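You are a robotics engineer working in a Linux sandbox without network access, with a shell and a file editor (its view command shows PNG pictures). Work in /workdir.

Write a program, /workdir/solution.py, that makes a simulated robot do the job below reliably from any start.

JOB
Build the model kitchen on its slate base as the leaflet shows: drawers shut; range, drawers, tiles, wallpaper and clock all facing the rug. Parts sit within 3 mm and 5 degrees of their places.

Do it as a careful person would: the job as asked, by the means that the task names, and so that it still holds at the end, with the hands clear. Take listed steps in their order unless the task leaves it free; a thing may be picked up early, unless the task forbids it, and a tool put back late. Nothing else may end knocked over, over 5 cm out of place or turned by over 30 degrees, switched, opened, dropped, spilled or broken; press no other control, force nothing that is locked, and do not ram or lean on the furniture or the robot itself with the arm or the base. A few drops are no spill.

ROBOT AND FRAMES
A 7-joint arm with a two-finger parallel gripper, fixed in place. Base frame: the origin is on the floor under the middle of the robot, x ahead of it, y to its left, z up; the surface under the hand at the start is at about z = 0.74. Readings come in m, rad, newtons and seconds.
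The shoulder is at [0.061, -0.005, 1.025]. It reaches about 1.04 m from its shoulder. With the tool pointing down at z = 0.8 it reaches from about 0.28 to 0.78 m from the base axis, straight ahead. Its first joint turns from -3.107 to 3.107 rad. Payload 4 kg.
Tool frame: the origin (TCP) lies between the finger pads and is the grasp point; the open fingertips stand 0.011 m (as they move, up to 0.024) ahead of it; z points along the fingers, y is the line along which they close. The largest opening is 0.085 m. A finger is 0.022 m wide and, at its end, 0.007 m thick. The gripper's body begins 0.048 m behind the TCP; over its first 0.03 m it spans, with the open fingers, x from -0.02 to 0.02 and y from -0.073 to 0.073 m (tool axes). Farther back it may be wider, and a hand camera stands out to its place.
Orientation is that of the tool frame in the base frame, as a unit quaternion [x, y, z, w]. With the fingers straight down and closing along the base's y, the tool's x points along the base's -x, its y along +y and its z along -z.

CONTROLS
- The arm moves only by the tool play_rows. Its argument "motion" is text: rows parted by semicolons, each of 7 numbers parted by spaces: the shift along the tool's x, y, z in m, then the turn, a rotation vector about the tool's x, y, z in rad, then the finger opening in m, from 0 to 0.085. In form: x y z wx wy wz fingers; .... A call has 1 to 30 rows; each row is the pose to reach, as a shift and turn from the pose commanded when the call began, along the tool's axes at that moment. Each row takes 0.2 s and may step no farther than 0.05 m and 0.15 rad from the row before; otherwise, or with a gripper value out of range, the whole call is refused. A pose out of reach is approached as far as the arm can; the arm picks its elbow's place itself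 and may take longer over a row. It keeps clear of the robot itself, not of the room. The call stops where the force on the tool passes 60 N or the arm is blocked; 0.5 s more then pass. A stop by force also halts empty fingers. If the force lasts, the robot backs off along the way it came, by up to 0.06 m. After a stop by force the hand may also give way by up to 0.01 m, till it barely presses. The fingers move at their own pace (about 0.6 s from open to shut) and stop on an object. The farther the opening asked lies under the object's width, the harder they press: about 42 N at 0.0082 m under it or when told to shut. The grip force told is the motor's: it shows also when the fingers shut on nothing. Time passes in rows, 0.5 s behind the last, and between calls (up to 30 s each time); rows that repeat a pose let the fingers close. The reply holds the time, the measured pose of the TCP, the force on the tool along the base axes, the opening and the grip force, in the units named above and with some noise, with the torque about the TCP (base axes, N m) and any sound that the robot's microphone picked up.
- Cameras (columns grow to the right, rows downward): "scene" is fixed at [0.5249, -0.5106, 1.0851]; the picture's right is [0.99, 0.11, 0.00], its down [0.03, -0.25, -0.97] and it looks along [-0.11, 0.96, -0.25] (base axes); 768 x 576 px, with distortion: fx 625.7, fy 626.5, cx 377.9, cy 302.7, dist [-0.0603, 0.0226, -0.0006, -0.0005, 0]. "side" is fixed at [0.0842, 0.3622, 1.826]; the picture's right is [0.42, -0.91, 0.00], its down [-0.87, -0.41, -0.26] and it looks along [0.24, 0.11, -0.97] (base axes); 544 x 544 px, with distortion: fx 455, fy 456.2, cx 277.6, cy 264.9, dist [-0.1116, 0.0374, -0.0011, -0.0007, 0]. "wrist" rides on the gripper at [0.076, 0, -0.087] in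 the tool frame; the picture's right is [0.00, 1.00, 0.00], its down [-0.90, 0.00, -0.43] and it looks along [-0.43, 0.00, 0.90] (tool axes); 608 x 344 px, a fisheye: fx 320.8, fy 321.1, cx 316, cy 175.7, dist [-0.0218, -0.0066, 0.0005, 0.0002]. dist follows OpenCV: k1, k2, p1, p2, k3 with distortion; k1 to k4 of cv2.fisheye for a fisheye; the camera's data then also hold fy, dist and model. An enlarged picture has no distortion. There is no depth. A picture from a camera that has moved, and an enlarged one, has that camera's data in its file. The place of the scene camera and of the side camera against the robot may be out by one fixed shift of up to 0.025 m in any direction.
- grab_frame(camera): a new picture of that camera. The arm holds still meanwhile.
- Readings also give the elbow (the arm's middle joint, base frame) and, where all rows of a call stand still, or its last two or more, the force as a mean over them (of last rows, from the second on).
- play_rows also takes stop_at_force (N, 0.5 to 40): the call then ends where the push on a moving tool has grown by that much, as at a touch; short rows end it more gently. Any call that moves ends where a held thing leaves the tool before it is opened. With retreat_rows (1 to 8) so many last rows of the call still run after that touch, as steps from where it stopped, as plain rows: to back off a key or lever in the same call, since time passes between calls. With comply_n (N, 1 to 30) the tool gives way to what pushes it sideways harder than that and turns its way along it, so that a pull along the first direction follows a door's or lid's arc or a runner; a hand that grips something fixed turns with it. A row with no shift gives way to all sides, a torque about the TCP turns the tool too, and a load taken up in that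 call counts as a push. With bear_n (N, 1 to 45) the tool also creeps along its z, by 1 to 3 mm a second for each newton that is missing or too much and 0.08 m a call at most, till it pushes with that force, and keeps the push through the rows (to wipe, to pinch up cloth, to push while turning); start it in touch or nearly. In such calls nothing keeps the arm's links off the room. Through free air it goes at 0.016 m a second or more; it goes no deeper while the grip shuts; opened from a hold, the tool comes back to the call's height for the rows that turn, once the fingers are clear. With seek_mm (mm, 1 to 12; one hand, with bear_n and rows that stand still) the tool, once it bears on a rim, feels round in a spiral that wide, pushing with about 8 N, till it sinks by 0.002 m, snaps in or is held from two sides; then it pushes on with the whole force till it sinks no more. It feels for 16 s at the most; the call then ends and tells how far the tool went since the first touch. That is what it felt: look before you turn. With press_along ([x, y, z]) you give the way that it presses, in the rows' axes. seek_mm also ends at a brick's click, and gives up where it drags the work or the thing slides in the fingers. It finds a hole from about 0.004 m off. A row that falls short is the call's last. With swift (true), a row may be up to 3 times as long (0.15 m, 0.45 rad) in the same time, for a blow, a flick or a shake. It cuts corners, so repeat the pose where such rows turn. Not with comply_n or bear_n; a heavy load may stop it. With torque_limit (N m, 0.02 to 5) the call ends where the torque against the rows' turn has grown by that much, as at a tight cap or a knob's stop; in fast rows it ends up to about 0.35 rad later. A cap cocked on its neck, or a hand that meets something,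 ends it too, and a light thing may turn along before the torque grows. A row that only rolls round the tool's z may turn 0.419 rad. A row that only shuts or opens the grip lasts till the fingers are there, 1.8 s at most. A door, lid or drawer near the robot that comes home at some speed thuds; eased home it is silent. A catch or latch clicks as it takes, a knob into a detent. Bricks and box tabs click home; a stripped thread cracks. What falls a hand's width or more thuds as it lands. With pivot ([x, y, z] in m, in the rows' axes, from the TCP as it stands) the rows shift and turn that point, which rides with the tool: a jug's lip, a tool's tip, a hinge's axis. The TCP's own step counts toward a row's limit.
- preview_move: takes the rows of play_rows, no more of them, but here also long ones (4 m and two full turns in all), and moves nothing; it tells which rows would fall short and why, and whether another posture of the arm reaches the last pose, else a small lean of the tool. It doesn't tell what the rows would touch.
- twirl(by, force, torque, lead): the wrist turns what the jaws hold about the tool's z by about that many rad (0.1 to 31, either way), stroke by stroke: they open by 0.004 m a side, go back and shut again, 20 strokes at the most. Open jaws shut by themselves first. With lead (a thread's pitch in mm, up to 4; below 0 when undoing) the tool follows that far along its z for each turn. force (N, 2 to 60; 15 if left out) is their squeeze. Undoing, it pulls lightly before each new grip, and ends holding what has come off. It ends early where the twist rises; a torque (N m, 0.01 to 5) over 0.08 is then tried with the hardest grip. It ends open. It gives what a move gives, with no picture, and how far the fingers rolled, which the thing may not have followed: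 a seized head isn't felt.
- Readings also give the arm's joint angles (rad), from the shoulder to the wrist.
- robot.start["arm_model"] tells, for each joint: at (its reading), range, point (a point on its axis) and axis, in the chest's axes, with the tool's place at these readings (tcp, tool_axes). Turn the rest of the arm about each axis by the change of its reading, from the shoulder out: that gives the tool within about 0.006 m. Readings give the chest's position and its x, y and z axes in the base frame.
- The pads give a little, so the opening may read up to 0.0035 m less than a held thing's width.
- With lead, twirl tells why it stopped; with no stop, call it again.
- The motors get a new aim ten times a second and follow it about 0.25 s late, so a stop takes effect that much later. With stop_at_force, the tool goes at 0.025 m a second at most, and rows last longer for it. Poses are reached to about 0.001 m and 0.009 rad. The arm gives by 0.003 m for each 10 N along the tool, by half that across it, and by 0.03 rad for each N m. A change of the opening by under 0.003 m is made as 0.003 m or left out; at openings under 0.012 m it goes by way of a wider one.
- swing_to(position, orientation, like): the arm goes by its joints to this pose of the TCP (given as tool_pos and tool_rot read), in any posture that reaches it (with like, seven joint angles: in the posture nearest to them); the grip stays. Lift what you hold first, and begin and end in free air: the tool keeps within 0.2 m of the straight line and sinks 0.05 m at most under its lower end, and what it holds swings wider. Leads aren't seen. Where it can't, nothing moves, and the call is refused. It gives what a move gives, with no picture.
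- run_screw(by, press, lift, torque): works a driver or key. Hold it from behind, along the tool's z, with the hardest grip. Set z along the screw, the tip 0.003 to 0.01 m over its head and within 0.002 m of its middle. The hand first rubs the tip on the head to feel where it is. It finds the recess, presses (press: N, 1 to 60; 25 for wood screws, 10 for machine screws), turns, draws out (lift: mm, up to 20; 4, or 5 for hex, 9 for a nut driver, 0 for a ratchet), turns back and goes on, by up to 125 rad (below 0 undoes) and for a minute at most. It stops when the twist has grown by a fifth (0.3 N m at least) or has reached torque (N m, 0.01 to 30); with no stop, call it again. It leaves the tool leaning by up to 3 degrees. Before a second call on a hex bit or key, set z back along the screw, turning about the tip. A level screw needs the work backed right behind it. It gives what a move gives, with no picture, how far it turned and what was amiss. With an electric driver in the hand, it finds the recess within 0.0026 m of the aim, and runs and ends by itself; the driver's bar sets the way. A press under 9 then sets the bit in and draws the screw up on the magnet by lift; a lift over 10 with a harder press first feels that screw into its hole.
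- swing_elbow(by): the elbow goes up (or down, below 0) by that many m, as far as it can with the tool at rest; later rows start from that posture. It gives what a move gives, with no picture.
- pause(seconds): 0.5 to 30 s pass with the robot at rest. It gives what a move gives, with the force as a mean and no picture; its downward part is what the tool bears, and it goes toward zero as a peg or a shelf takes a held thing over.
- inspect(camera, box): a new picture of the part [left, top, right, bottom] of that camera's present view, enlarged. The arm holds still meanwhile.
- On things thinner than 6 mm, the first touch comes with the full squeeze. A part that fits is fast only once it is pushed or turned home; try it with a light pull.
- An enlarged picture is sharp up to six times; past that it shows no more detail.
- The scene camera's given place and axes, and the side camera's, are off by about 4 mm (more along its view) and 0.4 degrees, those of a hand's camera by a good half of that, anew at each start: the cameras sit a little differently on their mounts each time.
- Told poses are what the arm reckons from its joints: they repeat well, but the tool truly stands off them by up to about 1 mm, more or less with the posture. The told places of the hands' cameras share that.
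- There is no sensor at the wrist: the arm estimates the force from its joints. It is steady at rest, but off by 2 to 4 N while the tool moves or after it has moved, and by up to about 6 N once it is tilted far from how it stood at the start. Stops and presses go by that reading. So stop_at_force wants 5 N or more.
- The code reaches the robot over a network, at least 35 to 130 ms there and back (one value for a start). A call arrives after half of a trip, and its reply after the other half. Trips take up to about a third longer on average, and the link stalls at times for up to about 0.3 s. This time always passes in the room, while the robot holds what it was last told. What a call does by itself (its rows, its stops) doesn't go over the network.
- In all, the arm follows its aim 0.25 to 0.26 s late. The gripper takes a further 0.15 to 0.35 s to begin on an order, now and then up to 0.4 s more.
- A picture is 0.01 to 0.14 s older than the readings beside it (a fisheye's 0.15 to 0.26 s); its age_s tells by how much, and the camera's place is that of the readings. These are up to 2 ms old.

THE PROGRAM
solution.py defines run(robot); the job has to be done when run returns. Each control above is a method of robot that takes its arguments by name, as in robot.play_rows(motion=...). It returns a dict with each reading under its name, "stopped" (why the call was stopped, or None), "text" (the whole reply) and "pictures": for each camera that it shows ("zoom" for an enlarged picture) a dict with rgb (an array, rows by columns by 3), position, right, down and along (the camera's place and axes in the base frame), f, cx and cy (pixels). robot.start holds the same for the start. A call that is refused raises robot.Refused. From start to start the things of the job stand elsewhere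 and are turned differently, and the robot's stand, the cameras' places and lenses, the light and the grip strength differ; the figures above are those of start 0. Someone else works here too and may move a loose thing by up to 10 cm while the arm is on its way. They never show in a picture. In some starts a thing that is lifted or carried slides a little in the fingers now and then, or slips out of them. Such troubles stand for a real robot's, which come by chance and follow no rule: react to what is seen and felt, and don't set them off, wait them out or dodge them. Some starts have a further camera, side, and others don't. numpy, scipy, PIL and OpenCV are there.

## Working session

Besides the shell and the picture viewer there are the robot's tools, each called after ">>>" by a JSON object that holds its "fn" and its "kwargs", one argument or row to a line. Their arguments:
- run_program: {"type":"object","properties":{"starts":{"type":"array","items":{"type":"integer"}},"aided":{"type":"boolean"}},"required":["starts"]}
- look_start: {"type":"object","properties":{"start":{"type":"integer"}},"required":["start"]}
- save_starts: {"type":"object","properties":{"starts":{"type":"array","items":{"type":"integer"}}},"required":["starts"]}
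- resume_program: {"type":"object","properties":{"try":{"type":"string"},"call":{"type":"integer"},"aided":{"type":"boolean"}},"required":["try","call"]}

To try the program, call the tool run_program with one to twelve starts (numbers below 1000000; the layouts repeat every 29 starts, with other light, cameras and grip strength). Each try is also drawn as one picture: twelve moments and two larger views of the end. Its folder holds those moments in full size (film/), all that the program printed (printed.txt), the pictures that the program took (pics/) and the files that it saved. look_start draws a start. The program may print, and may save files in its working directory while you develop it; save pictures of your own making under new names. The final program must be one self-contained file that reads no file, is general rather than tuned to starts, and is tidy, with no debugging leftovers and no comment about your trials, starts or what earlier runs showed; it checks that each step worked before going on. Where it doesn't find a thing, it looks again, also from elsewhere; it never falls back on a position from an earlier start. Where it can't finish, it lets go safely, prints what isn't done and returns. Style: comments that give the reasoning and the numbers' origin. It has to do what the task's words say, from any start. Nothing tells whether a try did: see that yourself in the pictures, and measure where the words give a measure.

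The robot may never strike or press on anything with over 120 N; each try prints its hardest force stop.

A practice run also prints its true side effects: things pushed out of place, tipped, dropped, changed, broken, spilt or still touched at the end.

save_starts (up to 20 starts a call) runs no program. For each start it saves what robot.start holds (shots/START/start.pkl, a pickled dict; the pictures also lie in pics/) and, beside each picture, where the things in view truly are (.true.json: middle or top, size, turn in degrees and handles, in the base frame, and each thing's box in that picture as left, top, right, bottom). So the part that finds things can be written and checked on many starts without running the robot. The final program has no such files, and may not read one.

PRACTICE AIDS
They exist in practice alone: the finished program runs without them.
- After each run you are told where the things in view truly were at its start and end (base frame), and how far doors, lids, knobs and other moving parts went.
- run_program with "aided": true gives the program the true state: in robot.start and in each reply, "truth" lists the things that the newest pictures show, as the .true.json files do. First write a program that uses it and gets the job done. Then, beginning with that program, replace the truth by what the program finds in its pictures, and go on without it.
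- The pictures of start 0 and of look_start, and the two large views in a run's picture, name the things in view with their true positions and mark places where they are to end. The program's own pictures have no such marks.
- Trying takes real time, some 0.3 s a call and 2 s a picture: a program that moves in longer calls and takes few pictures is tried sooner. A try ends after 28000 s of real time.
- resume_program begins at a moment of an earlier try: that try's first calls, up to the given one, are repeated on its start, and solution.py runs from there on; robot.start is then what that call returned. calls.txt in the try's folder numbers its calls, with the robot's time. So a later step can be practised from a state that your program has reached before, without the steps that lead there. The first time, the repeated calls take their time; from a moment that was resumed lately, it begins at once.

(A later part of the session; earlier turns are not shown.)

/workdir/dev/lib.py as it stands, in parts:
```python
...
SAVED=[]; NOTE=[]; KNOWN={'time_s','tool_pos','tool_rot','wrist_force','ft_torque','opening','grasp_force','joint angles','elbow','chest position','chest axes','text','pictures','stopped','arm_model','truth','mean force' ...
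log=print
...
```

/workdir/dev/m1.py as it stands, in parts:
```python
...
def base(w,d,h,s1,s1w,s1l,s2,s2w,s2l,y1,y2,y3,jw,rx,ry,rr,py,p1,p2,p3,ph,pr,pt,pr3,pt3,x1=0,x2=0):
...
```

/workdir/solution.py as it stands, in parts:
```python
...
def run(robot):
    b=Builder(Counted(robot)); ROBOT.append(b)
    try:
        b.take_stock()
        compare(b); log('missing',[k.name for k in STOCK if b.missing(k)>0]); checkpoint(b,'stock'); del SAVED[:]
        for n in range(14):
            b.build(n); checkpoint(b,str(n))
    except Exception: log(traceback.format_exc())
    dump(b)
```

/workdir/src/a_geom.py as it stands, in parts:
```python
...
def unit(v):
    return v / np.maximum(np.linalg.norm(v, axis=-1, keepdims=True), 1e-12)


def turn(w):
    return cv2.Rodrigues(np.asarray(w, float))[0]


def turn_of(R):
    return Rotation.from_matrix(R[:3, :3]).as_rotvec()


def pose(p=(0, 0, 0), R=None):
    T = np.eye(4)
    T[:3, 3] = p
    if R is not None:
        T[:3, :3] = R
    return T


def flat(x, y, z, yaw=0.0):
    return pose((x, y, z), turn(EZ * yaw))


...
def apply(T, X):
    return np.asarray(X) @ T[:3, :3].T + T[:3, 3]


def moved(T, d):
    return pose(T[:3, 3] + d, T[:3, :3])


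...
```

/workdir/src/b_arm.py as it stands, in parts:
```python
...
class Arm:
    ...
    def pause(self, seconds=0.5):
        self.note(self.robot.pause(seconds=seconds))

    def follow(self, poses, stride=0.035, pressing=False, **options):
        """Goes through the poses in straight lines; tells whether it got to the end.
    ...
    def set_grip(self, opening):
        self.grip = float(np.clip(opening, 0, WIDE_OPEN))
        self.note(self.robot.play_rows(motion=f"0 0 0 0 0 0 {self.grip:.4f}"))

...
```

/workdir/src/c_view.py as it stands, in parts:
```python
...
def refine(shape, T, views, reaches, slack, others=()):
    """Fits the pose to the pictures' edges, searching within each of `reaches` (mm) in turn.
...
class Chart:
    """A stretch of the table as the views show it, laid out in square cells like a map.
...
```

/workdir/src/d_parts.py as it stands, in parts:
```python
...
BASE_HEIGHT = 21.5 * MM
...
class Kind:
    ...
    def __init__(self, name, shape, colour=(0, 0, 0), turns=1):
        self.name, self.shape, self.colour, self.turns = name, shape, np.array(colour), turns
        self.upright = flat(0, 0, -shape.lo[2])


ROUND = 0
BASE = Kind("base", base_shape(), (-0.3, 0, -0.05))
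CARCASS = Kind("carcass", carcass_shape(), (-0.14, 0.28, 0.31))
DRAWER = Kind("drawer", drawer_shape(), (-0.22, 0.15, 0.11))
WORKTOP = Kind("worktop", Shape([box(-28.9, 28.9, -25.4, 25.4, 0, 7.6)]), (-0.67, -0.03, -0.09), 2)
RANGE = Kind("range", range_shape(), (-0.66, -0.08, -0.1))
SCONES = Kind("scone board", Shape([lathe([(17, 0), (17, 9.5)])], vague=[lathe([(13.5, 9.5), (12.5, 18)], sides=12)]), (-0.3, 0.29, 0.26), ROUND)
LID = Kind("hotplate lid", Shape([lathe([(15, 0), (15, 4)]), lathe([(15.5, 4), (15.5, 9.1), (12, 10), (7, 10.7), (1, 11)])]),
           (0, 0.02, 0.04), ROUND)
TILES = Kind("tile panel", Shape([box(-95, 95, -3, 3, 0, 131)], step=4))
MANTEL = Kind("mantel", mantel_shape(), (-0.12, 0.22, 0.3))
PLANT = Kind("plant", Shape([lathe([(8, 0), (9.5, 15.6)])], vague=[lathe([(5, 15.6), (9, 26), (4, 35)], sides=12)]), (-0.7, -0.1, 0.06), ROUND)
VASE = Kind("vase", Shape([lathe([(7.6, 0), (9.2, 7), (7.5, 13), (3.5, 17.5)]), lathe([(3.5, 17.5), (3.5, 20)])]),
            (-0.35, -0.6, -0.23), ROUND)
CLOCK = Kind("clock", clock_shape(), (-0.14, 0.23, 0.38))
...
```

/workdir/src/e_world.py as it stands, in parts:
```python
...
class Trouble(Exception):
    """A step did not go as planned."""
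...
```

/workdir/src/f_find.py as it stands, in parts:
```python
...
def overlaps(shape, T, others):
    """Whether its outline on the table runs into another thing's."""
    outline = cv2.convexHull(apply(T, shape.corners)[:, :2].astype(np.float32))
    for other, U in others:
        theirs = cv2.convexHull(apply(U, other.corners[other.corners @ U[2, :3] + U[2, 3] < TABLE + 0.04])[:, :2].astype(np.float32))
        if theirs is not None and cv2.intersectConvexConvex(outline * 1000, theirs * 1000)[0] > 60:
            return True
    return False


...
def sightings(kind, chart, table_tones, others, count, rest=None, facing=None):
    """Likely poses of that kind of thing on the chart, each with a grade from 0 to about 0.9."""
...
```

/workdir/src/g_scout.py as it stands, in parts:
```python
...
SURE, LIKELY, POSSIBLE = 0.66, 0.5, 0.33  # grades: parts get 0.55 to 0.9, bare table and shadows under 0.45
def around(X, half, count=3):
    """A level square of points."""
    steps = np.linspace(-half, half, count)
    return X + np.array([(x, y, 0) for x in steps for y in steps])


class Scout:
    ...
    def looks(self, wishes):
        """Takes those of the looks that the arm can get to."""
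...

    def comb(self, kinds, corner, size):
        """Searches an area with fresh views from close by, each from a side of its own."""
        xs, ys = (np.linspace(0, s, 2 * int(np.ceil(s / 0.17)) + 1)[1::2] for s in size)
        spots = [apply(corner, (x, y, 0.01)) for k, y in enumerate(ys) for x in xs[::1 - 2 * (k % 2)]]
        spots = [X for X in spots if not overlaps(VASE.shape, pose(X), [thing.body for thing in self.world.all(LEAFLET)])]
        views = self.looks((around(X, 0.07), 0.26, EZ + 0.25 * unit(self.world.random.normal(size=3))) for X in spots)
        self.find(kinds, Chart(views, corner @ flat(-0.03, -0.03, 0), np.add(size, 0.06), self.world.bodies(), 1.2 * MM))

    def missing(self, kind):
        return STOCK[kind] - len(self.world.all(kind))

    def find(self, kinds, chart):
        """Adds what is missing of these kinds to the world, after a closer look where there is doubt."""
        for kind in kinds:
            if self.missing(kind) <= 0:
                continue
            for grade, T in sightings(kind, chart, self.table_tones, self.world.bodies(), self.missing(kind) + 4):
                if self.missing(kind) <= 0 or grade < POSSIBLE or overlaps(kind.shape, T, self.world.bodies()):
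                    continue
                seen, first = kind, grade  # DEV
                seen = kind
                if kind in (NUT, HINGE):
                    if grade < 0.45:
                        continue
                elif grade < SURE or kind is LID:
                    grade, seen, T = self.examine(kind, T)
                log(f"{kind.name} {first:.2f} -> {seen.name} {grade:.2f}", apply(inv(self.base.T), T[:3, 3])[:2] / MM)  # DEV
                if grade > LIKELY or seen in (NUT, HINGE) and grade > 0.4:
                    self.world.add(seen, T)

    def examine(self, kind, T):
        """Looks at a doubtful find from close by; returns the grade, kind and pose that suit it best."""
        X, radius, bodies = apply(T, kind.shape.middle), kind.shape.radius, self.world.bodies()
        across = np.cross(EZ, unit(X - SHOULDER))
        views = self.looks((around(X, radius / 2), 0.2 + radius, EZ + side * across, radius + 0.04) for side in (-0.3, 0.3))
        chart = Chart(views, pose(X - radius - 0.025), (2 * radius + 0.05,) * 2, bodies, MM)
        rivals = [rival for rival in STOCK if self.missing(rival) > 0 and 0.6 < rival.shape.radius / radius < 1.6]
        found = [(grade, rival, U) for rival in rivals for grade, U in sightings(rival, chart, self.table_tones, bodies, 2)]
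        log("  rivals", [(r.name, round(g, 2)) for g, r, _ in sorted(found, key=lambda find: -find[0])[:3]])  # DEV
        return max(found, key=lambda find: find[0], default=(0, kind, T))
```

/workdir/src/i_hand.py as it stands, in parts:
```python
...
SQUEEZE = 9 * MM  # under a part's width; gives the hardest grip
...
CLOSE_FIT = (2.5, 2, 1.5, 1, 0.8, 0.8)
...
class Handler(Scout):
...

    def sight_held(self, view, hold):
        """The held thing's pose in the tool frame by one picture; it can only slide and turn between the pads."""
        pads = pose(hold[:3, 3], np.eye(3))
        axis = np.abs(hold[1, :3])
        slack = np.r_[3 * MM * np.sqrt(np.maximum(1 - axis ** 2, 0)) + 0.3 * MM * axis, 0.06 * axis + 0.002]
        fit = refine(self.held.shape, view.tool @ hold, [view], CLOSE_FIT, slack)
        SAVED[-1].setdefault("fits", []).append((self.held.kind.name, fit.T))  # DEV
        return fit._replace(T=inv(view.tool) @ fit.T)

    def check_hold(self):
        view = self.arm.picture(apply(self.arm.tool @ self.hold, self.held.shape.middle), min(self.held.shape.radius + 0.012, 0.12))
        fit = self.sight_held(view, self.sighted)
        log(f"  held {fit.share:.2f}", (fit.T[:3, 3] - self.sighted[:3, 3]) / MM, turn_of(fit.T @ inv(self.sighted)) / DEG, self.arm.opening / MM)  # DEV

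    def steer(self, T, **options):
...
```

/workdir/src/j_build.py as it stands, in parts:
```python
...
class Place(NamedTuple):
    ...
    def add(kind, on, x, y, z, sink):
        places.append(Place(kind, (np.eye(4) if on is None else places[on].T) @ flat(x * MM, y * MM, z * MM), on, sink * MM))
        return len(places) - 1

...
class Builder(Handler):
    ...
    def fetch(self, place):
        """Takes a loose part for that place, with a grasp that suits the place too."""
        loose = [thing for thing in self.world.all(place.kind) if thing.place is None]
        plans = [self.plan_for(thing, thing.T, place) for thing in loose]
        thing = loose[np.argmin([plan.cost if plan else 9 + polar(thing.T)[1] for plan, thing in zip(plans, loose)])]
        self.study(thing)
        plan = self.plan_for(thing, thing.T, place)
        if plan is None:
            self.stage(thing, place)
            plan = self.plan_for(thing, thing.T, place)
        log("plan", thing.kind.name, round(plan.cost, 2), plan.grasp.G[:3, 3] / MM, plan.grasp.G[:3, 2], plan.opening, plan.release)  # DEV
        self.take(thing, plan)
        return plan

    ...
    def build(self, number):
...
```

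View /workdir/view/a.png

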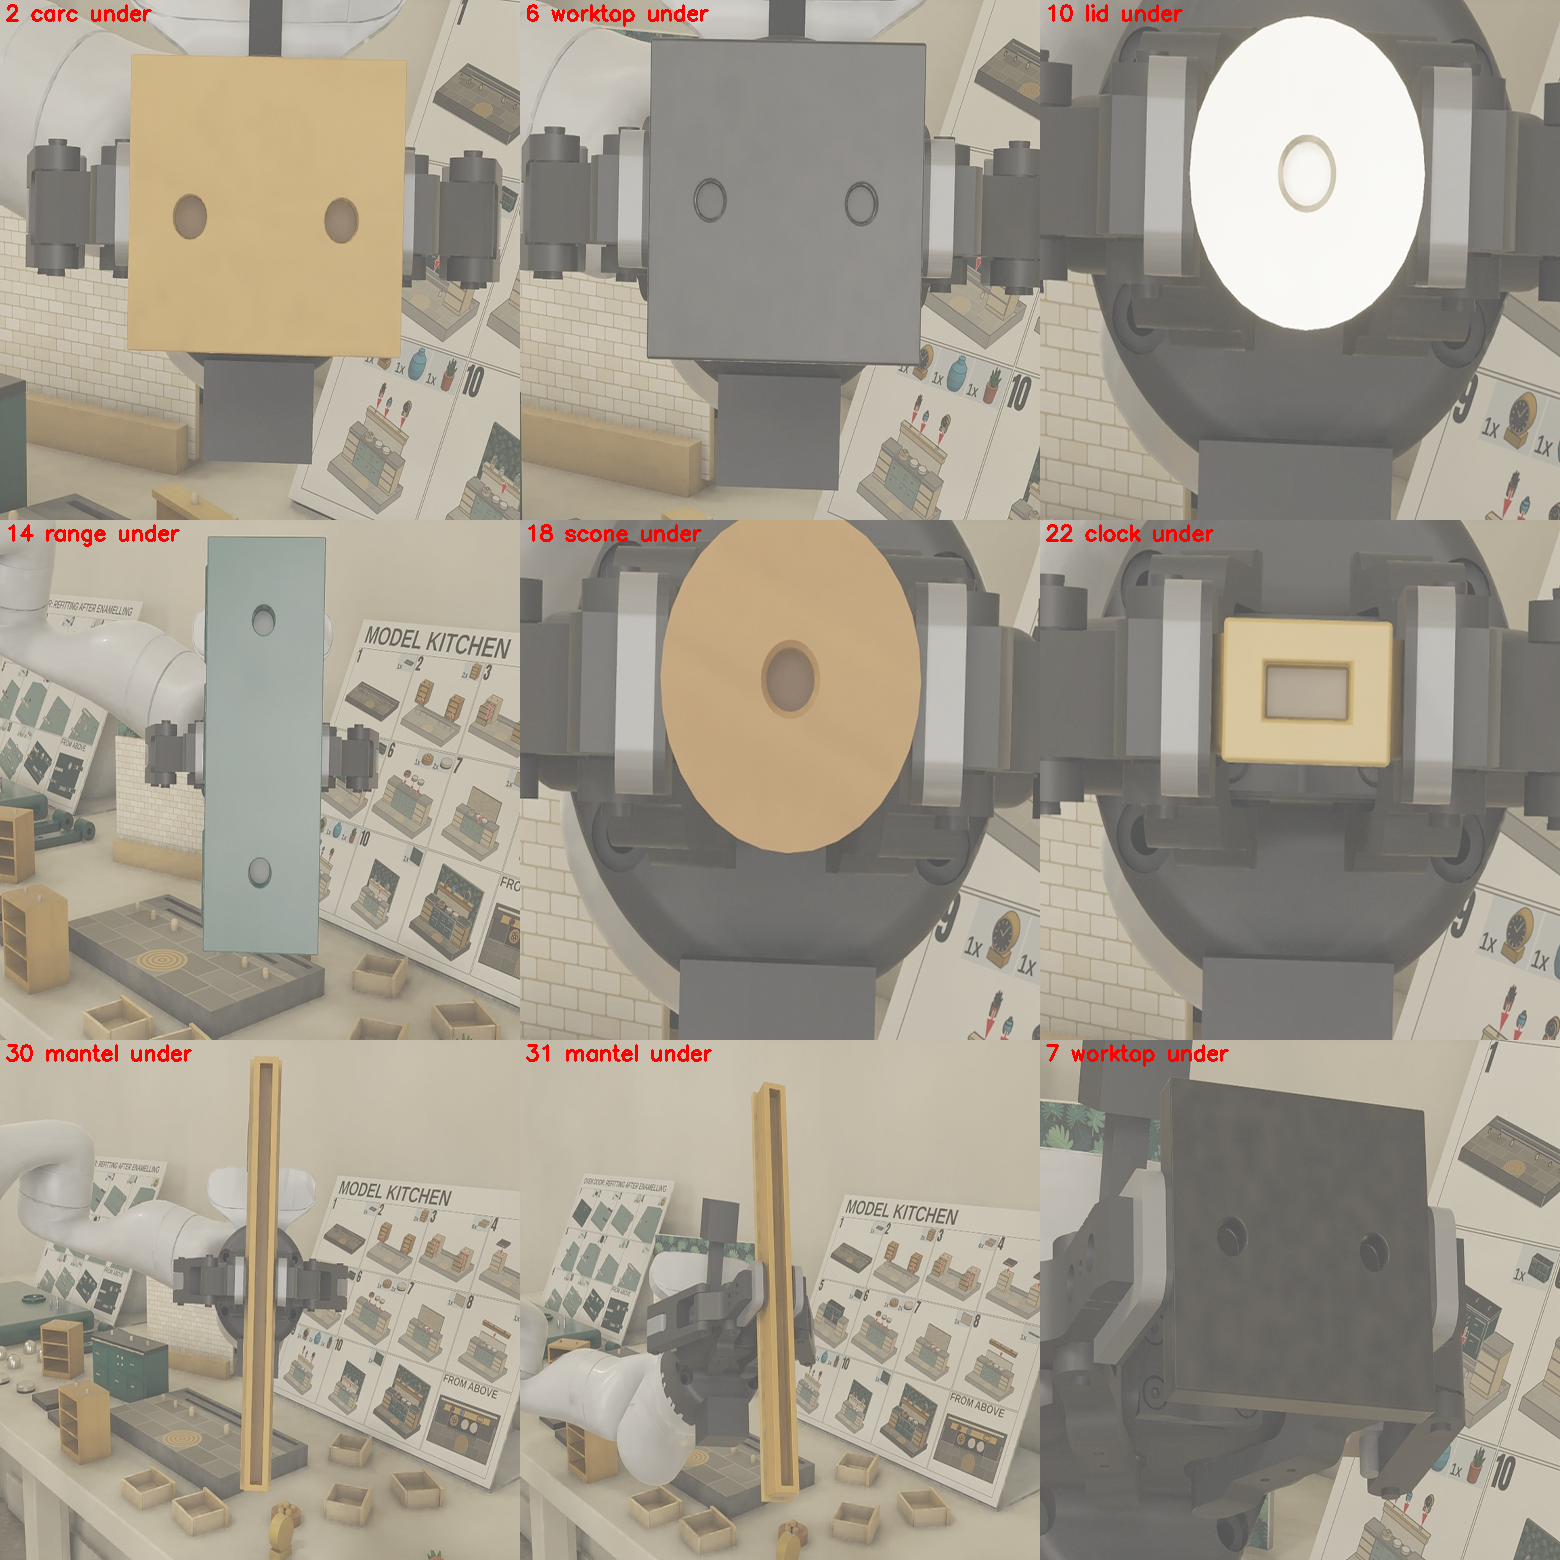

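```bash
cd /workdir && python3 - <<'E'
def sub(p,a,b):
    s=open(p).read(); assert a in s,(p,a); open(p,'w').write(s.replace(a,b))
sub('src/d_parts.py','''        self.upright = flat(0, 0, -shape.lo[2])
''','''        self.upright = flat(0, 0, -shape.lo[2])

    @functools.cached_property
    def rests(self):
        """The ways in which it can lie on a level surface, from upright to upside down."""
        faces, middle, poses = ConvexHull(self.shape.corners).equations, self.shape.middle, [self.upright]
        for down in {ROUND: (EY,), 2: (EY, EX), 1: (EY, -EY, EX, -EX)}[self.turns] + (EZ,):
            # It lies on the face of its hull that is under its middle.
            *normal, offset = min(faces[faces[:, :3] @ down > 0.1], key=lambda f: -(f[:3] @ middle + f[3]) / (f[:3] @ down))
            R = Rotation.align_vectors([-EZ, np.cross(down, EZ) + EX * down[2]], [normal, np.cross(down, EZ) + EX * down[2]], [1e3, 1])[0].as_matrix()
            poses.append(pose(-(R @ middle) * [1, 1, 0] - EZ * offset, R))
        return poses
''')
sub('src/g_scout.py','''    def comb(self, kinds, corner, size):
        """Searches an area with fresh views from close by, each from a side of its own."""
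''','''    def comb(self, kinds, corner, size, fallen=False):
        """Searches an area with fresh views from close by, each from a side of its own."""
''')
sub('src/g_scout.py','''        views = self.looks((around(X, 0.07), 0.26, EZ + 0.25 * unit(self.world.random.normal(size=3))) for X in spots)
        self.find(kinds, Chart(views, corner @ flat(-0.03, -0.03, 0), np.add(size, 0.06), self.world.bodies(), 1.2 * MM))
''','''        spots *= 3 if len(spots) == 1 else 1
        sides = [turn(EZ * a) @ EX for a in self.world.random.uniform(0, 7) + 2.2 * np.arange(len(spots))]
        views = self.looks((around(X, 0.07), 0.26, EZ + 0.3 * side) for X, side in zip(spots, sides))
        self.find(kinds, Chart(views, corner @ flat(-0.03, -0.03, 0), np.add(size, 0.06), self.world.bodies(), 1.2 * MM), fallen)

    def recover_from(self, kind, X, fallen):
        """Finds a part again that was last known to be at X: round there, farther off, then all over the table."""
        B, wanted = pose((*self.base.T[:2, 3], TABLE), self.base.T[:3, :3]), self.missing(kind) - 1
        areas = [(pose((X[0] - half, X[1] - half, TABLE)), (2 * half, 2 * half)) for half in (0.08, 0.16)[1 - fallen:]]
        for corner, size in areas + [(B @ flat(-0.52, -0.19, 0), (0.96, 0.58))]:
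            self.comb([kind], corner, size, fallen)
            if self.missing(kind) <= wanted:
                return

    def candidates(self, kind, chart, count, fallen):
        """Graded poses of that kind of thing; what has fallen may lie on any side, and on the base too."""
        bodies = self.world.bodies()
        rests = [moved(rest, EZ * z) for z in (0, BASE_HEIGHT) for rest in kind.rests] if fallen else [kind.upright]
        return sorted((find for rest in rests for find in sightings(kind, chart, self.table_tones, bodies, count, rest)), key=lambda find: -find[0])
''')
sub('src/g_scout.py','def find(self, kinds, chart):','def find(self, kinds, chart, fallen=False):')
sub('src/g_scout.py','''sightings(kind, chart, self.table_tones, self.world.bodies(), self.missing(kind) + 4):''','''self.candidates(kind, chart, 2 if fallen else self.missing(kind) + 4, fallen)[:self.missing(kind) + 4]:''')
sub('src/g_scout.py','''elif grade < SURE or kind is LID:
                    grade, seen, T = self.examine(kind, T)''','''elif grade < SURE or kind is LID or fallen:
                    grade, seen, T = self.examine(kind, T, fallen)''')
sub('src/g_scout.py','def examine(self, kind, T):','def examine(self, kind, T, fallen):')
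sub('src/g_scout.py','''in sightings(rival, chart, self.table_tones, bodies, 2)]''','''in self.candidates(rival, chart, 2, fallen)]''')
sub('src/g_scout.py','''[(r.name, round(g, 2)) for g, r, _ in sorted''','''[(r.name, round(g, 2), U[2, :] * [1, 1, 1, 1000]) for g, r, U in sorted''')
sub('src/f_find.py','''    """Whether its outline on the table runs into another thing's."""
    outline = cv2.convexHull(apply(T, shape.corners)[:, :2].astype(np.float32))
    for other, U in others:
        theirs = cv2.convexHull(apply(U, other.corners[other.corners @ U[2, :3] + U[2, 3] < TABLE + 0.04])[:, :2].astype(np.float32))
        if theirs is not None and cv2.intersectConvexConvex(outline * 1000, theirs * 1000)[0] > 60:
            return True
    return False
''','''    """Whether its outline on the table runs into another thing's; the base may lie under it, and then has to."""
    corners = apply(T, shape.corners)
    outline, raised = cv2.convexHull(corners[:, :2].astype(np.float32)), corners[:, 2].min() > TABLE + 0.8 * BASE_HEIGHT
    for other, U in others:
        theirs = cv2.convexHull(apply(U, other.corners[other.corners @ U[2, :3] + U[2, 3] < TABLE + 0.04])[:, :2].astype(np.float32))
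        if (theirs is not None and cv2.intersectConvexConvex(outline * 1000, theirs * 1000)[0] > 60) != (raised and other is BASE.shape):
            return True
    return False
''')
sub('src/i_hand.py','''    def sight_held(self, view, hold):
        """The held thing's pose in the tool frame by one picture; it can only slide and turn between the pads."""
        pads = pose(hold[:3, 3], np.eye(3))
        axis = np.abs(hold[1, :3])
        slack = np.r_[3 * MM * np.sqrt(np.maximum(1 - axis ** 2, 0)) + 0.3 * MM * axis, 0.06 * axis + 0.002]
        fit = refine(self.held.shape, view.tool @ hold, [view], CLOSE_FIT, slack)
''','''    def sight_held(self, view, hold, reaches=CLOSE_FIT, twist=0.002):
        """The held thing's pose in the tool frame by one picture; it can only slide and turn between the pads."""
        axis = np.abs(hold[1, :3])
        slack = np.r_[3 * MM * np.sqrt(np.maximum(1 - axis ** 2, 0)) + 0.3 * MM * axis, twist * axis + 0.002]
        fit = refine(self.held.shape, view.tool @ hold, [view], reaches, slack, self.world.bodies())
''')
sub('src/i_hand.py','''        fit = self.sight_held(view, self.sighted)
        log(f"  held {fit.share:.2f}", (fit.T[:3, 3] - self.sighted[:3, 3]) / MM, turn_of(fit.T @ inv(self.sighted)) / DEG, self.arm.opening / MM)  # DEV
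''','''        fit = self.sight_held(view, self.sighted, (1, 0.8, 0.8))
        free = self.sight_held(view, self.sighted, (6, 5, 4, 3) + CLOSE_FIT, 0.1)
        log(f"  held#{len(SAVED) - 1} {fit.share:.2f}", (fit.T[:3, 3] - self.sighted[:3, 3]) / MM, f"free {free.share:.2f}", (free.T[:3, 3] - self.sighted[:3, 3]) / MM, turn_of(free.T @ inv(self.sighted)) / DEG, self.arm.opening / MM)  # DEV
        if free.share > fit.share + 0.1:
            log("SLID")  # DEV
            self.hold, self.sighted = free.T @ inv(self.sighted) @ self.hold, free.T
''')
s=open('src/j_build.py').read()
s+='''
    def recover(self, trouble):
        """Gets the hand empty and clear again, and finds what has got away."""
        self.arm.tag = "recover"  # DEV
        thing, fallen = getattr(trouble, "thing", None), False
        if self.held:
            self.arm.pause()
            if self.arm.opening > self.arm.grip + SQUEEZE / 2:
                raise trouble
            thing, fallen, self.held = self.held, True, None
            thing.T = self.arm.tool @ self.hold
            log("DROPPED", thing.kind.name, "at", apply(inv(self.base.T), thing.centre) / MM)  # DEV
        elif thing:
            self.world.things.remove(thing)
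        self.arm.set_grip(self.arm.opening + 8 * MM)
        self.arm.follow([moved(self.arm.aim, EZ * max(self.floor + 0.03 - self.arm.aim[2, 3], 0))])
        self.arm.set_grip(WIDE_OPEN)
        if thing:
            self.recover_from(thing.kind, thing.centre, fallen)

    def complete(self, number):
        for _ in range(5):
            try:
                return self.build(number)
            except Trouble as trouble:
                log("TROUBLE", trouble)  # DEV
                self.recover(trouble)
        raise Trouble("too many tries")
'''
s=s.replace('''        plans = [self.plan_for''','''        if not loose:
            raise Trouble(f"no {place.kind.name} was found")
        plans = [self.plan_for''')
open('src/j_build.py','w').write(s)
sub('solution.py','b.build(n)','b.complete(n)')
E
cat > dev/t.py <<'E'
exec(open('/workdir/dev/lib.py').read())
for k in (CARCASS,DRAWER,WORKTOP,LID,PLANT,VASE,CLOCK,MANTEL,SCONES,RANGE):
    print(k.name,[ (r[2,:3].round(2).tolist(), round(apply(r,k.shape.corners)[:,2].min()/MM,2)) for r in k.rests])
E
python3 dev/t.py 2>&1 | tail -12
cat > dev/r.sh <<'E'
#!/bin/bash
# short report of runs NNN
for d in /workdir/runs/$1_*; do echo "--- $(basename $d): $(grep -c BUILT $d/log.txt) built; $(grep COMPARE $d/log.txt | cut -d' ' -f2-)"; grep -E "TROUBLE|DROPPED|SLID|Error|Trouble:|stage|missing \['|rivals.*array" $d/log.txt | sed -n '/TROUBLE\|SLID\|stage\|missing\|Error\|Trouble:/,$p' | sed 's/np.float64//g; s/array//g' | cut -c1-${2:-200}; done
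E
chmod +x dev/r.sh
```

```text
carcass [([0.0, 0.0, 1.0], np.float64(0.0)), ([0.0, -1.0, 0.0], np.float64(0.0)), ([0.0, 1.0, 0.0], np.float64(0.0)), ([-1.0, 0.0, 0.0], np.float64(0.0)), ([1.0, 0.0, 0.0], np.float64(0.0)), ([0.0, -0.18, -0.98], np.float64(0.0))]
drawer [([0.0, 0.0, 1.0], np.float64(0.0)), ([0.0, -1.0, 0.0], np.float64(0.0)), ([0.0, 1.0, 0.0], np.float64(0.0)), ([-1.0, -0.06, 0.0], np.float64(-0.0)), ([1.0, -0.06, 0.0], np.float64(-0.0)), ([0.0, -0.03, -1.0], np.float64(-0.0))]
worktop [([0.0, 0.0, 1.0], np.float64(0.0)), ([0.0, -1.0, 0.0], np.float64(0.0)), ([-1.0, 0.0, 0.0], np.float64(0.0)), ([0.0, 0.0, -1.0], np.float64(0.0))]
hotplate lid [([0.0, 0.0, 1.0], np.float64(0.0)), ([0.09, -1.0, -0.0], np.float64(-0.0)), ([0.0, 0.0, -1.0], np.float64(0.0))]
plant [([0.0, 0.0, 1.0], np.float64(0.0)), ([-0.09, -1.0, -0.05], np.float64(-0.0)), ([0.0, 0.0, -1.0], np.float64(0.0))]
vase [([0.0, 0.0, 1.0], np.float64(0.0)), ([-0.08, -0.96, -0.27], np.float64(-0.0)), ([0.0, 0.0, -1.0], np.float64(0.0))]
clock [([0.0, 0.0, 1.0], np.float64(0.0)), ([0.0, -1.0, -0.03], np.float64(0.0)), ([0.0, 1.0, -0.03], np.float64(0.0)), ([-0.99, 0.0, 0.16], np.float64(-0.0)), ([0.99, 0.0, 0.16], np.float64(-0.0)), ([0.09, 0.0, -1.0], np.float64(-0.0))]
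mantel [([0.0, 0.0, 1.0], np.float64(0.0)), ([0.0, -1.0, 0.0], np.float64(0.0)), ([0.0, 1.0, 0.0], np.float64(0.0)), ([-1.0, 0.0, 0.0], np.float64(0.0)), ([1.0, 0.0, 0.0], np.float64(0.0)), ([0.0, 0.0, -1.0], np.float64(0.0))]
scone board [([0.0, 0.0, 1.0], np.float64(0.0)), ([0.09, -1.0, -0.0], np.float64(-0.0)), ([0.0, 0.0, -1.0], np.float64(0.0))]
range [([0.0, 0.0, 1.0], np.float64(0.0)), ([0.0, -1.0, 0.0], np.float64(0.0)), ([0.0, 1.0, 0.0], np.float64(0.0)), ([-1.0, 0.0, 0.0], np.float64(0.0)), ([1.0, 0.0, 0.0], np.float64(0.0)), ([0.0, 0.0, -1.0], np.float64(0.0))]
```

>>> {"fn": "run_program", "kwargs": {
  "starts": [1,2,3,4,6,8]
}}

```text
start 1: the program ran to its end; ended at 1522 s after 1196 calls; force stops 0; side effects: none; picture: runs/022_start1/film.png
truly, at the start (base frame, m): model range middle [0.49, 0.638, 0.778], turned -36.0 degrees; model hotplate lid middle [0.115, 0.484, 0.746], turned -29.0 degrees; model hotplate lid middle [0.256, 0.538, 0.746], turned -5.0 degrees; model scone board middle [0.764, -0.015, 0.749], turned 69.0 degrees; model unit carcass middle [0.084, 0.413, 0.776], turned 158.0 degrees; model worktop middle [0.275, 0.305, 0.744], turned 27.0 degrees; model drawer middle [0.415, 0.097, 0.749], turned 52.0 degrees; model drawer middle [0.592, 0.068, 0.749], turned -44.0 degrees; model drawer middle [0.641, 0.124, 0.749], turned -52.0 degrees; model unit carcass middle [0.315, 0.415, 0.776], turned 8.0 degrees; model worktop middle [0.159, 0.347, 0.744], turned -83.0 degrees; model drawer middle [0.544, -0.03, 0.749], turned 177.0 degrees; model drawer middle [0.332, 0.171, 0.749], turned -98.0 degrees; model drawer middle [0.696, 0.039, 0.749], turned -123.0 degrees; model tile panel middle [0.378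, 0.501, 0.81], turned -45.0 degrees; model wallpaper wall middle [0.41, 0.533, 0.843], turned -45.0 degrees
truly, at the end (base frame, m): model range middle [0.476, 0.235, 0.8], turned -45.0 degrees; model hotplate lid middle [0.509, 0.203, 0.84], turned 175.0 degrees; model hotplate lid middle [0.481, 0.231, 0.84], turned -155.0 degrees; model scone board middle [0.446, 0.265, 0.843], turned 67.0 degrees; model unit carcass middle [0.547, 0.169, 0.798], turned -45.0 degrees; model worktop middle [0.408, 0.304, 0.835], turned -45.0 degrees; model drawer middle [0.544, 0.166, 0.78], turned -45.0 degrees; model drawer middle [0.407, 0.302, 0.78], turned -45.0 degrees; model drawer middle [0.544, 0.166, 0.799], turned -45.0 degrees; model unit carcass middle [0.41, 0.306, 0.798], turned -45.0 degrees; model worktop middle [0.545, 0.167, 0.835], turned -45.0 degrees; model drawer middle [0.407, 0.303, 0.799], turned -45.0 degrees; model drawer middle [0.407, 0.303, 0.819], turned -45.0 degrees; model drawer middle [0.543, 0.166, 0.819], turned -45.0 degrees; model tile panel middle [0.378, 0.501, 0.81], turned -45.0 degrees; model wallpaper wall middle [0.41, 0.533, 0.843], turned -45.0 degrees

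start 2: the program ran to its end; ended at 452 s after 309 calls; force stops 0; side effects: km drawer00 is still touched; picture: runs/022_start2/film.png
truly, at the start (base frame, m): model range middle [0.24, 0.498, 0.778], turned -42.0 degrees; model hotplate lid middle [0.104, 0.578, 0.746], turned -17.0 degrees; model hotplate lid middle [0.166, 0.646, 0.746], turned 100.0 degrees; model scone board middle [0.773, 0.106, 0.749], turned 61.0 degrees; model unit carcass middle [0.275, 0.285, 0.776], turned -153.0 degrees; model worktop middle [0.216, 0.404, 0.744], turned -7.0 degrees; model drawer middle [0.575, 0.007, 0.749], turned -113.0 degrees; model drawer middle [0.52, 0.135, 0.749], turned -167.0 degrees; model drawer middle [0.629, 0.237, 0.749], turned 150.0 degrees; model unit carcass middle [0.466, 0.686, 0.776], turned 7.0 degrees; model worktop middle [0.149, 0.47, 0.744], turned 48.0 degrees; model drawer middle [0.379, 0.189, 0.749], turned 139.0 degrees; model drawer middle [0.692, 0.115, 0.749], turned -135.0 degrees; model drawer middle [0.737, 0.193, 0.749], turned -147.0 degrees; model tile panel middle [0.327, 0.618, 0.81], turned -47.0 degrees; model wallpaper wall middle [0.36, 0.648, 0.843], turned -47.0 degrees
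truly, at the end (base frame, m): model range middle [0.24, 0.498, 0.778], turned -42.0 degrees; model hotplate lid middle [0.104, 0.578, 0.746], turned -17.0 degrees; model hotplate lid middle [0.166, 0.646, 0.746], turned 100.0 degrees; model scone board middle [0.773, 0.106, 0.749], turned 61.0 degrees; model unit carcass middle [0.395, 0.428, 0.799], turned -48.0 degrees; model worktop middle [0.216, 0.404, 0.744], turned -7.0 degrees; model drawer middle [0.36, 0.397, 0.778], turned -47.0 degrees; model drawer middle [0.52, 0.135, 0.749], turned -167.0 degrees; model drawer middle [0.629, 0.237, 0.749], turned 150.0 degrees; model unit carcass middle [0.518, 0.279, 0.798], turned -50.0 degrees; model worktop middle [0.149, 0.47, 0.744], turned 48.0 degrees; model drawer middle [0.379, 0.189, 0.749], turned 139.0 degrees; model drawer middle [0.692, 0.115, 0.749], turned -135.0 degrees; model drawer middle [0.737, 0.193, 0.749], turned -147.0 degrees; model tile panel middle [0.327, 0.618, 0.81], turned -47.0 degrees; model wallpaper wall middle [0.36, 0.648, 0.843], turned -47.0 degrees

start 3: the program ran to its end; ended at 750 s after 517 calls; force stops 0; side effects: none; picture: runs/022_start3/film.png
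truly, at the start (base frame, m): model range middle [0.244, 0.611, 0.778], turned -45.0 degrees; model hotplate lid middle [0.191, 0.514, 0.746], turned -107.0 degrees; model hotplate lid middle [0.177, 0.712, 0.746], turned 141.0 degrees; model scone board middle [0.68, 0.162, 0.749], turned 16.0 degrees; model unit carcass middle [0.036, 0.625, 0.776], turned -74.0 degrees; model worktop middle [0.086, 0.473, 0.744], turned -25.0 degrees; model drawer middle [0.41, 0.183, 0.749], turned 11.0 degrees; model drawer middle [0.495, 0.206, 0.749], turned -40.0 degrees; model drawer middle [0.337, 0.234, 0.749], turned 124.0 degrees; model unit carcass middle [0.141, 0.601, 0.776], turned 173.0 degrees; model worktop middle [0.182, 0.398, 0.744], turned -64.0 degrees; model drawer middle [0.478, 0.127, 0.749], turned -53.0 degrees; model drawer middle [0.548, 0.043, 0.749], turned -128.0 degrees; model drawer middle [0.576, 0.248, 0.749], turned -169.0 degrees; model tile panel middle [0.302, 0.709, 0.81], turned -35.0 degrees; model wallpaper wall middle [0.328, 0.746, 0.843], turned -35.0 degrees
truly, at the end (base frame, m): model range middle [0.244, 0.611, 0.778], turned -45.0 degrees; model hotplate lid middle [0.191, 0.514, 0.746], turned -107.0 degrees; model hotplate lid middle [0.177, 0.712, 0.746], turned 141.0 degrees; model scone board middle [0.68, 0.162, 0.749], turned 16.0 degrees; model unit carcass middle [0.304, 0.483, 0.798], turned -45.0 degrees; model worktop middle [0.086, 0.473, 0.744], turned -25.0 degrees; model drawer middle [0.41, 0.183, 0.749], turned 11.0 degrees; model drawer middle [0.3, 0.48, 0.819], turned -45.0 degrees; model drawer middle [0.337, 0.234, 0.749], turned 124.0 degrees; model unit carcass middle [0.44, 0.345, 0.798],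 turned -45.0 degrees; model worktop middle [0.182, 0.398, 0.744], turned -64.0 degrees; model drawer middle [0.478, 0.127, 0.749], turned -53.0 degrees; model drawer middle [0.301, 0.48, 0.78], turned -45.0 degrees; model drawer middle [0.301, 0.48, 0.799], turned -45.0 degrees; model tile panel middle [0.302, 0.709, 0.81], turned -35.0 degrees; model wallpaper wall middle [0.328, 0.746, 0.843], turned -35.0 degrees

start 4: the program ran to its end; ended at 371 s after 239 calls; force stops 0; side effects: none; picture: runs/022_start4/film.png
truly, at the start (base frame, m): model range middle [0.353, 0.567, 0.778], turned -46.0 degrees; model hotplate lid middle [0.185, 0.539, 0.746], turned -133.0 degrees; model hotplate lid middle [0.231, 0.435, 0.746], turned 75.0 degrees; model scone board middle [0.733, 0.265, 0.749], turned 146.0 degrees; model unit carcass middle [0.267, 0.502, 0.776], turned -12.0 degrees; model worktop middle [0.324, 0.328, 0.744], turned -146.0 degrees; model drawer middle [0.537, 0.152, 0.749], turned -46.0 degrees; model drawer middle [0.378, 0.254, 0.749], turned 89.0 degrees; model drawer middle [0.579, 0.215, 0.749], turned -75.0 degrees; model unit carcass middle [0.474, 0.717, 0.776], turned -117.0 degrees; model worktop middle [0.176, 0.637, 0.744], turned -55.0 degrees; model drawer middle [0.835, 0.215, 0.749], turned 120.0 degrees; model drawer middle [0.762, 0.098, 0.749], turned 141.0 degrees; model drawer middle [0.65, 0.122, 0.749], turned 86.0 degrees; model tile panel middle [0.377, 0.642, 0.81], turned -44.0 degrees; model wallpaper wall middle [0.409, 0.674, 0.843], turned -44.0 degrees
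truly, at the end (base frame, m): model range middle [0.353, 0.567, 0.778], turned -46.0 degrees; model hotplate lid middle [0.185, 0.539, 0.746], turned -133.0 degrees; model hotplate lid middle [0.231, 0.435, 0.746], turned 75.0 degrees; model scone board middle [0.733, 0.265, 0.749], turned 146.0 degrees; model unit carcass middle [0.41, 0.448, 0.798], turned -45.0 degrees; model worktop middle [0.324, 0.328, 0.744], turned -146.0 degrees; model drawer middle [0.537, 0.152, 0.749], turned -46.0 degrees; model drawer middle [0.378, 0.254, 0.749], turned 89.0 degrees; model drawer middle [0.579, 0.215, 0.749], turned -75.0 degrees; model unit carcass middle [0.474, 0.717, 0.776], turned -117.0 degrees; model worktop middle [0.176, 0.637, 0.744], turned -55.0 degrees; model drawer middle [0.835, 0.215, 0.749], turned 120.0 degrees; model drawer middle [0.762, 0.098, 0.749], turned 141.0 degrees; model drawer middle [0.65, 0.122, 0.749], turned 86.0 degrees; model tile panel middle [0.377, 0.642, 0.81], turned -44.0 degrees; model wallpaper wall middle [0.409, 0.674, 0.843], turned -44.0 degrees

start 6: the program ran to its end; ended at 974 s after 768 calls; force stops 0; side effects: km top1 is still touched; picture: runs/022_start6/film.png
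truly, at the start (base frame, m): model range middle [0.177, 0.675, 0.778], turned -27.0 degrees; model hotplate lid middle [0.075, 0.636, 0.746], turned 75.0 degrees; model hotplate lid middle [0.026, 0.563, 0.746], turned -53.0 degrees; model scone board middle [0.586, 0.399, 0.749], turned -102.0 degrees; model unit carcass middle [0.082, 0.76, 0.776], turned -61.0 degrees; model worktop middle [0.27, 0.286, 0.744], turned -75.0 degrees; model drawer middle [0.423, 0.253, 0.749], turned -175.0 degrees; model drawer middle [0.498, 0.339, 0.749], turned -178.0 degrees; model drawer middle [0.496, 0.082, 0.749], turned -116.0 degrees; model unit carcass middle [0.127, 0.574, 0.776], turned -55.0 degrees; model worktop middle [0.15, 0.428, 0.744], turned -24.0 degrees; model drawer middle [0.592, 0.16, 0.749], turned 64.0 degrees; model drawer middle [0.504, 0.195, 0.749], turned -125.0 degrees; model drawer middle [0.617, 0.256, 0.749], turned 166.0 degrees; model tile panel middle [0.284, 0.759, 0.81], turned -27.0 degrees; model wallpaper wall middle [0.305, 0.799, 0.843], turned -27.0 degrees
truly, at the end (base frame, m): model range middle [0.177, 0.675, 0.778], turned -27.0 degrees; model hotplate lid middle [0.075, 0.636, 0.746], turned 75.0 degrees; model hotplate lid middle [0.026, 0.563, 0.746], turned -53.0 degrees; model scone board middle [0.586, 0.399, 0.749], turned -102.0 degrees; model unit carcass middle [0.405, 0.381, 0.798], turned -45.0 degrees; model worktop middle [0.27, 0.286, 0.744], turned -75.0 degrees; model drawer middle [0.402, 0.378, 0.799], turned -45.0 degrees; model drawer middle [0.402, 0.378, 0.819], turned -45.0 degrees; model drawer middle [0.285, 0.536, 0.78], turned -45.0 degrees; model unit carcass middle [0.288, 0.538, 0.798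], turned -45.0 degrees; model worktop middle [0.266, 0.517, 0.92], turned -45.0 degrees; model drawer middle [0.402, 0.379, 0.78], turned -45.0 degrees; model drawer middle [0.285, 0.535, 0.799], turned -45.0 degrees; model drawer middle [0.244, 0.494, 0.771], turned -46.0 degrees; model tile panel middle [0.284, 0.759, 0.81], turned -27.0 degrees; model wallpaper wall middle [0.305, 0.799, 0.843], turned -27.0 degrees

start 8: the program ran to its end; ended at 999 s after 793 calls; force stops 0; side effects: km range is still touched; picture: runs/022_start8/film.png
truly, at the start (base frame, m): model range middle [0.232, 0.656, 0.778], turned -39.0 degrees; model hotplate lid middle [0.062, 0.662, 0.746], turned -33.0 degrees; model hotplate lid middle [-0.015, 0.7, 0.746], turned -89.0 degrees; model scone board middle [0.272, 0.305, 0.749], turned -126.0 degrees; model unit carcass middle [0.102, 0.718, 0.776], turned 34.0 degrees; model worktop middle [0.0, 0.569, 0.744], turned 87.0 degrees; model drawer middle [0.427, 0.13, 0.749], turned 144.0 degrees; model drawer middle [0.463, 0.277, 0.749], turned -42.0 degrees; model drawer middle [0.53, 0.424, 0.749], turned 90.0 degrees; model unit carcass middle [0.117, 0.602, 0.776], turned -21.0 degrees; model worktop middle [0.092, 0.519, 0.744], turned 136.0 degrees; model drawer middle [0.21, 0.358, 0.749], turned 12.0 degrees; model drawer middle [0.365, 0.207, 0.749], turned 4.0 degrees; model drawer middle [0.574, 0.266, 0.749], turned 110.0 degrees; model tile panel middle [0.283, 0.739, 0.81], turned -33.0 degrees; model wallpaper wall middle [0.307, 0.776, 0.843], turned -33.0 degrees
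truly, at the end (base frame, m): model range middle [0.336, 0.448, 0.801], turned -45.0 degrees; model hotplate lid middle [0.062, 0.662, 0.746], turned -33.0 degrees; model hotplate lid middle [-0.015, 0.7, 0.746], turned -89.0 degrees; model scone board middle [0.272, 0.305, 0.749], turned -126.0 degrees; model unit carcass middle [0.405, 0.381, 0.798], turned -45.0 degrees; model worktop middle [0.404, 0.379, 0.835], turned -45.0 degrees; model drawer middle [0.403, 0.378, 0.799], turned -45.0 degrees; model drawer middle [0.265, 0.516, 0.78], turned -45.0 degrees; model drawer middle [0.265, 0.515, 0.799], turned -45.0 degrees; model unit carcass middle [0.268, 0.518, 0.798], turned -45.0 degrees; model worktop middle [0.267, 0.517, 0.835], turned 135.0 degrees; model drawer middle [0.265, 0.516, 0.819], turned -45.0 degrees; model drawer middle [0.403, 0.377, 0.78], turned -45.0 degrees; model drawer middle [0.402, 0.378, 0.819], turned -45.0 degrees; model tile panel middle [0.283, 0.739, 0.81], turned -33.0 degrees; model wallpaper wall middle [0.307, 0.776, 0.843], turned -33.0 degrees
```

```bash
cd /workdir; dev/r.sh 022
```

```text
--- 022_start1: 14 built; COMPARE []
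[393] SLID
[446] TROUBLE the arm stopped (stopped in row 3: the held thing left the tool; the commanded pose is now the measured one)
[448] DROPPED drawer at [293.65  29.53  71.84]
[472]   rivals [('drawer', (0.55), ([  0.  ,  -0.03,  -1.  , 756.57])), ('drawer', (0.51), ([ -0.,  -0.,   1., 740.])), ('drawer', (0.4), ([ -1.  ,  -0.06,  -0.04, 765.98]))]
[765] TROUBLE the drawer has been moved
[801]   rivals [('drawer', (0.51), ([  0.,   0.,   1., 740.]))]
[818] stage 0.3481311124621247 [ 0.  0. -1.] 0
[1050] TROUBLE the arm stopped (stopped in row 3: the held thing left the tool; the commanded pose is now the measured one)
[1051] DROPPED worktop at [-305.07 -132.72   66.48]
[1073]   rivals [('worktop', (0.88), ([  0.,  -0.,   1., 740.])), ('worktop', (0.88), ([  0. ,   0. ,  -1. , 747.6])), ('worktop', (0.3), ([  0. ,  -1. ,   0. , 765.4]))]
[1144] stage 1.0285859901731624 [ 0.    0.28 -0.96] -0.2792526803190927
[1183] TROUBLE the range did not stay where it was put
[1368] TROUBLE the arm stopped (stopped in row 14: the held thing left the tool; the commanded pose is now the measured one)
[1370] DROPPED hotplate lid at [-157.31   33.35  145.  ]
[1397]   rivals [('hotplate lid', (0.83), ([  0.,  -0.,   1., 740.])), ('hotplate lid', (0.75), ([  0.,   0.,  -1., 751.])), ('hotplate lid', (0.4), ([  0.09,  -1.  ,  -0.  , 776.8 ]))]
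--- 022_start2: 2 built; COMPARE []
[324] stage 1.4529099904348954 [ 0.21  0.25 -0.94] -0.20943951023931956
[346] SLID
[357] SLID
[451] TROUBLE the arm stopped (short of its aim)
<run_path>.Trouble: the arm stopped (short of its aim)
--- 022_start3: 5 built; COMPARE []
[316] SLID
[646] TROUBLE the arm stopped (short of its aim)
[672] TROUBLE the arm stopped (short of its aim)
[697] TROUBLE the arm stopped (short of its aim)
[723] TROUBLE the arm stopped (short of its aim)
[748] TROUBLE the arm stopped (short of its aim)
<run_path>.Trouble: too many tries
--- 022_start4: 1 built; COMPARE []
[269] SLID
[287] TROUBLE no way to take the carcass
[308] TROUBLE no way to take the carcass
[327] TROUBLE no way to take the carcass
[345] TROUBLE no way to take the carcass
[363] TROUBLE no way to take the carcass
<run_path>.Trouble: too many tries
--- 022_start6: 8 built; COMPARE ['rang 1.3mm 180deg']
[278] missing ['nut']
[300] TROUBLE the arm stopped (stopped in row 3: the held thing left the tool; the commanded pose is now the measured one)
[302] DROPPED carcass at [-238.16  -44.86  101.69]
[322]   rivals [('carcass', (0.85), ([  0.,   0.,   1., 740.])), ('carcass', (0.49), ([  0.  ,  -0.18,  -0.98, 809.33])), ('carcass', (0.4), ([ -1.,   0.,  -0., 769.]))]
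[592] SLID
[675] TROUBLE the drawer has been moved
[802] TROUBLE the arm stopped (stopped in row 5: the held thing left the tool; the commanded pose is now the measured one)
[804] DROPPED drawer at [131.35  -8.19 135.43]
[876]   rivals [('drawer', (0.76), ([  0.,   0.,   1., 740.])), ('drawer', (0.75), ([ -0.  ,  -0.03,  -1.  , 756.29])), ('drawer', (0.42), ([  0. ,   1. ,   0. , 763.5]))]
[973] TROUBLE the carcass is not in its place
--- 022_start8: 10 built; COMPARE []
[706] stage 0.3642280353379547 [ 0.  0. -1.] 0
[716] TROUBLE the drawer has been moved
[746] stage 0.3673966595680779 [ 0.  0. -1.] 0
[998] TROUBLE the range missed its pegs
<run_path>.Trouble: the range missed its pegs
```

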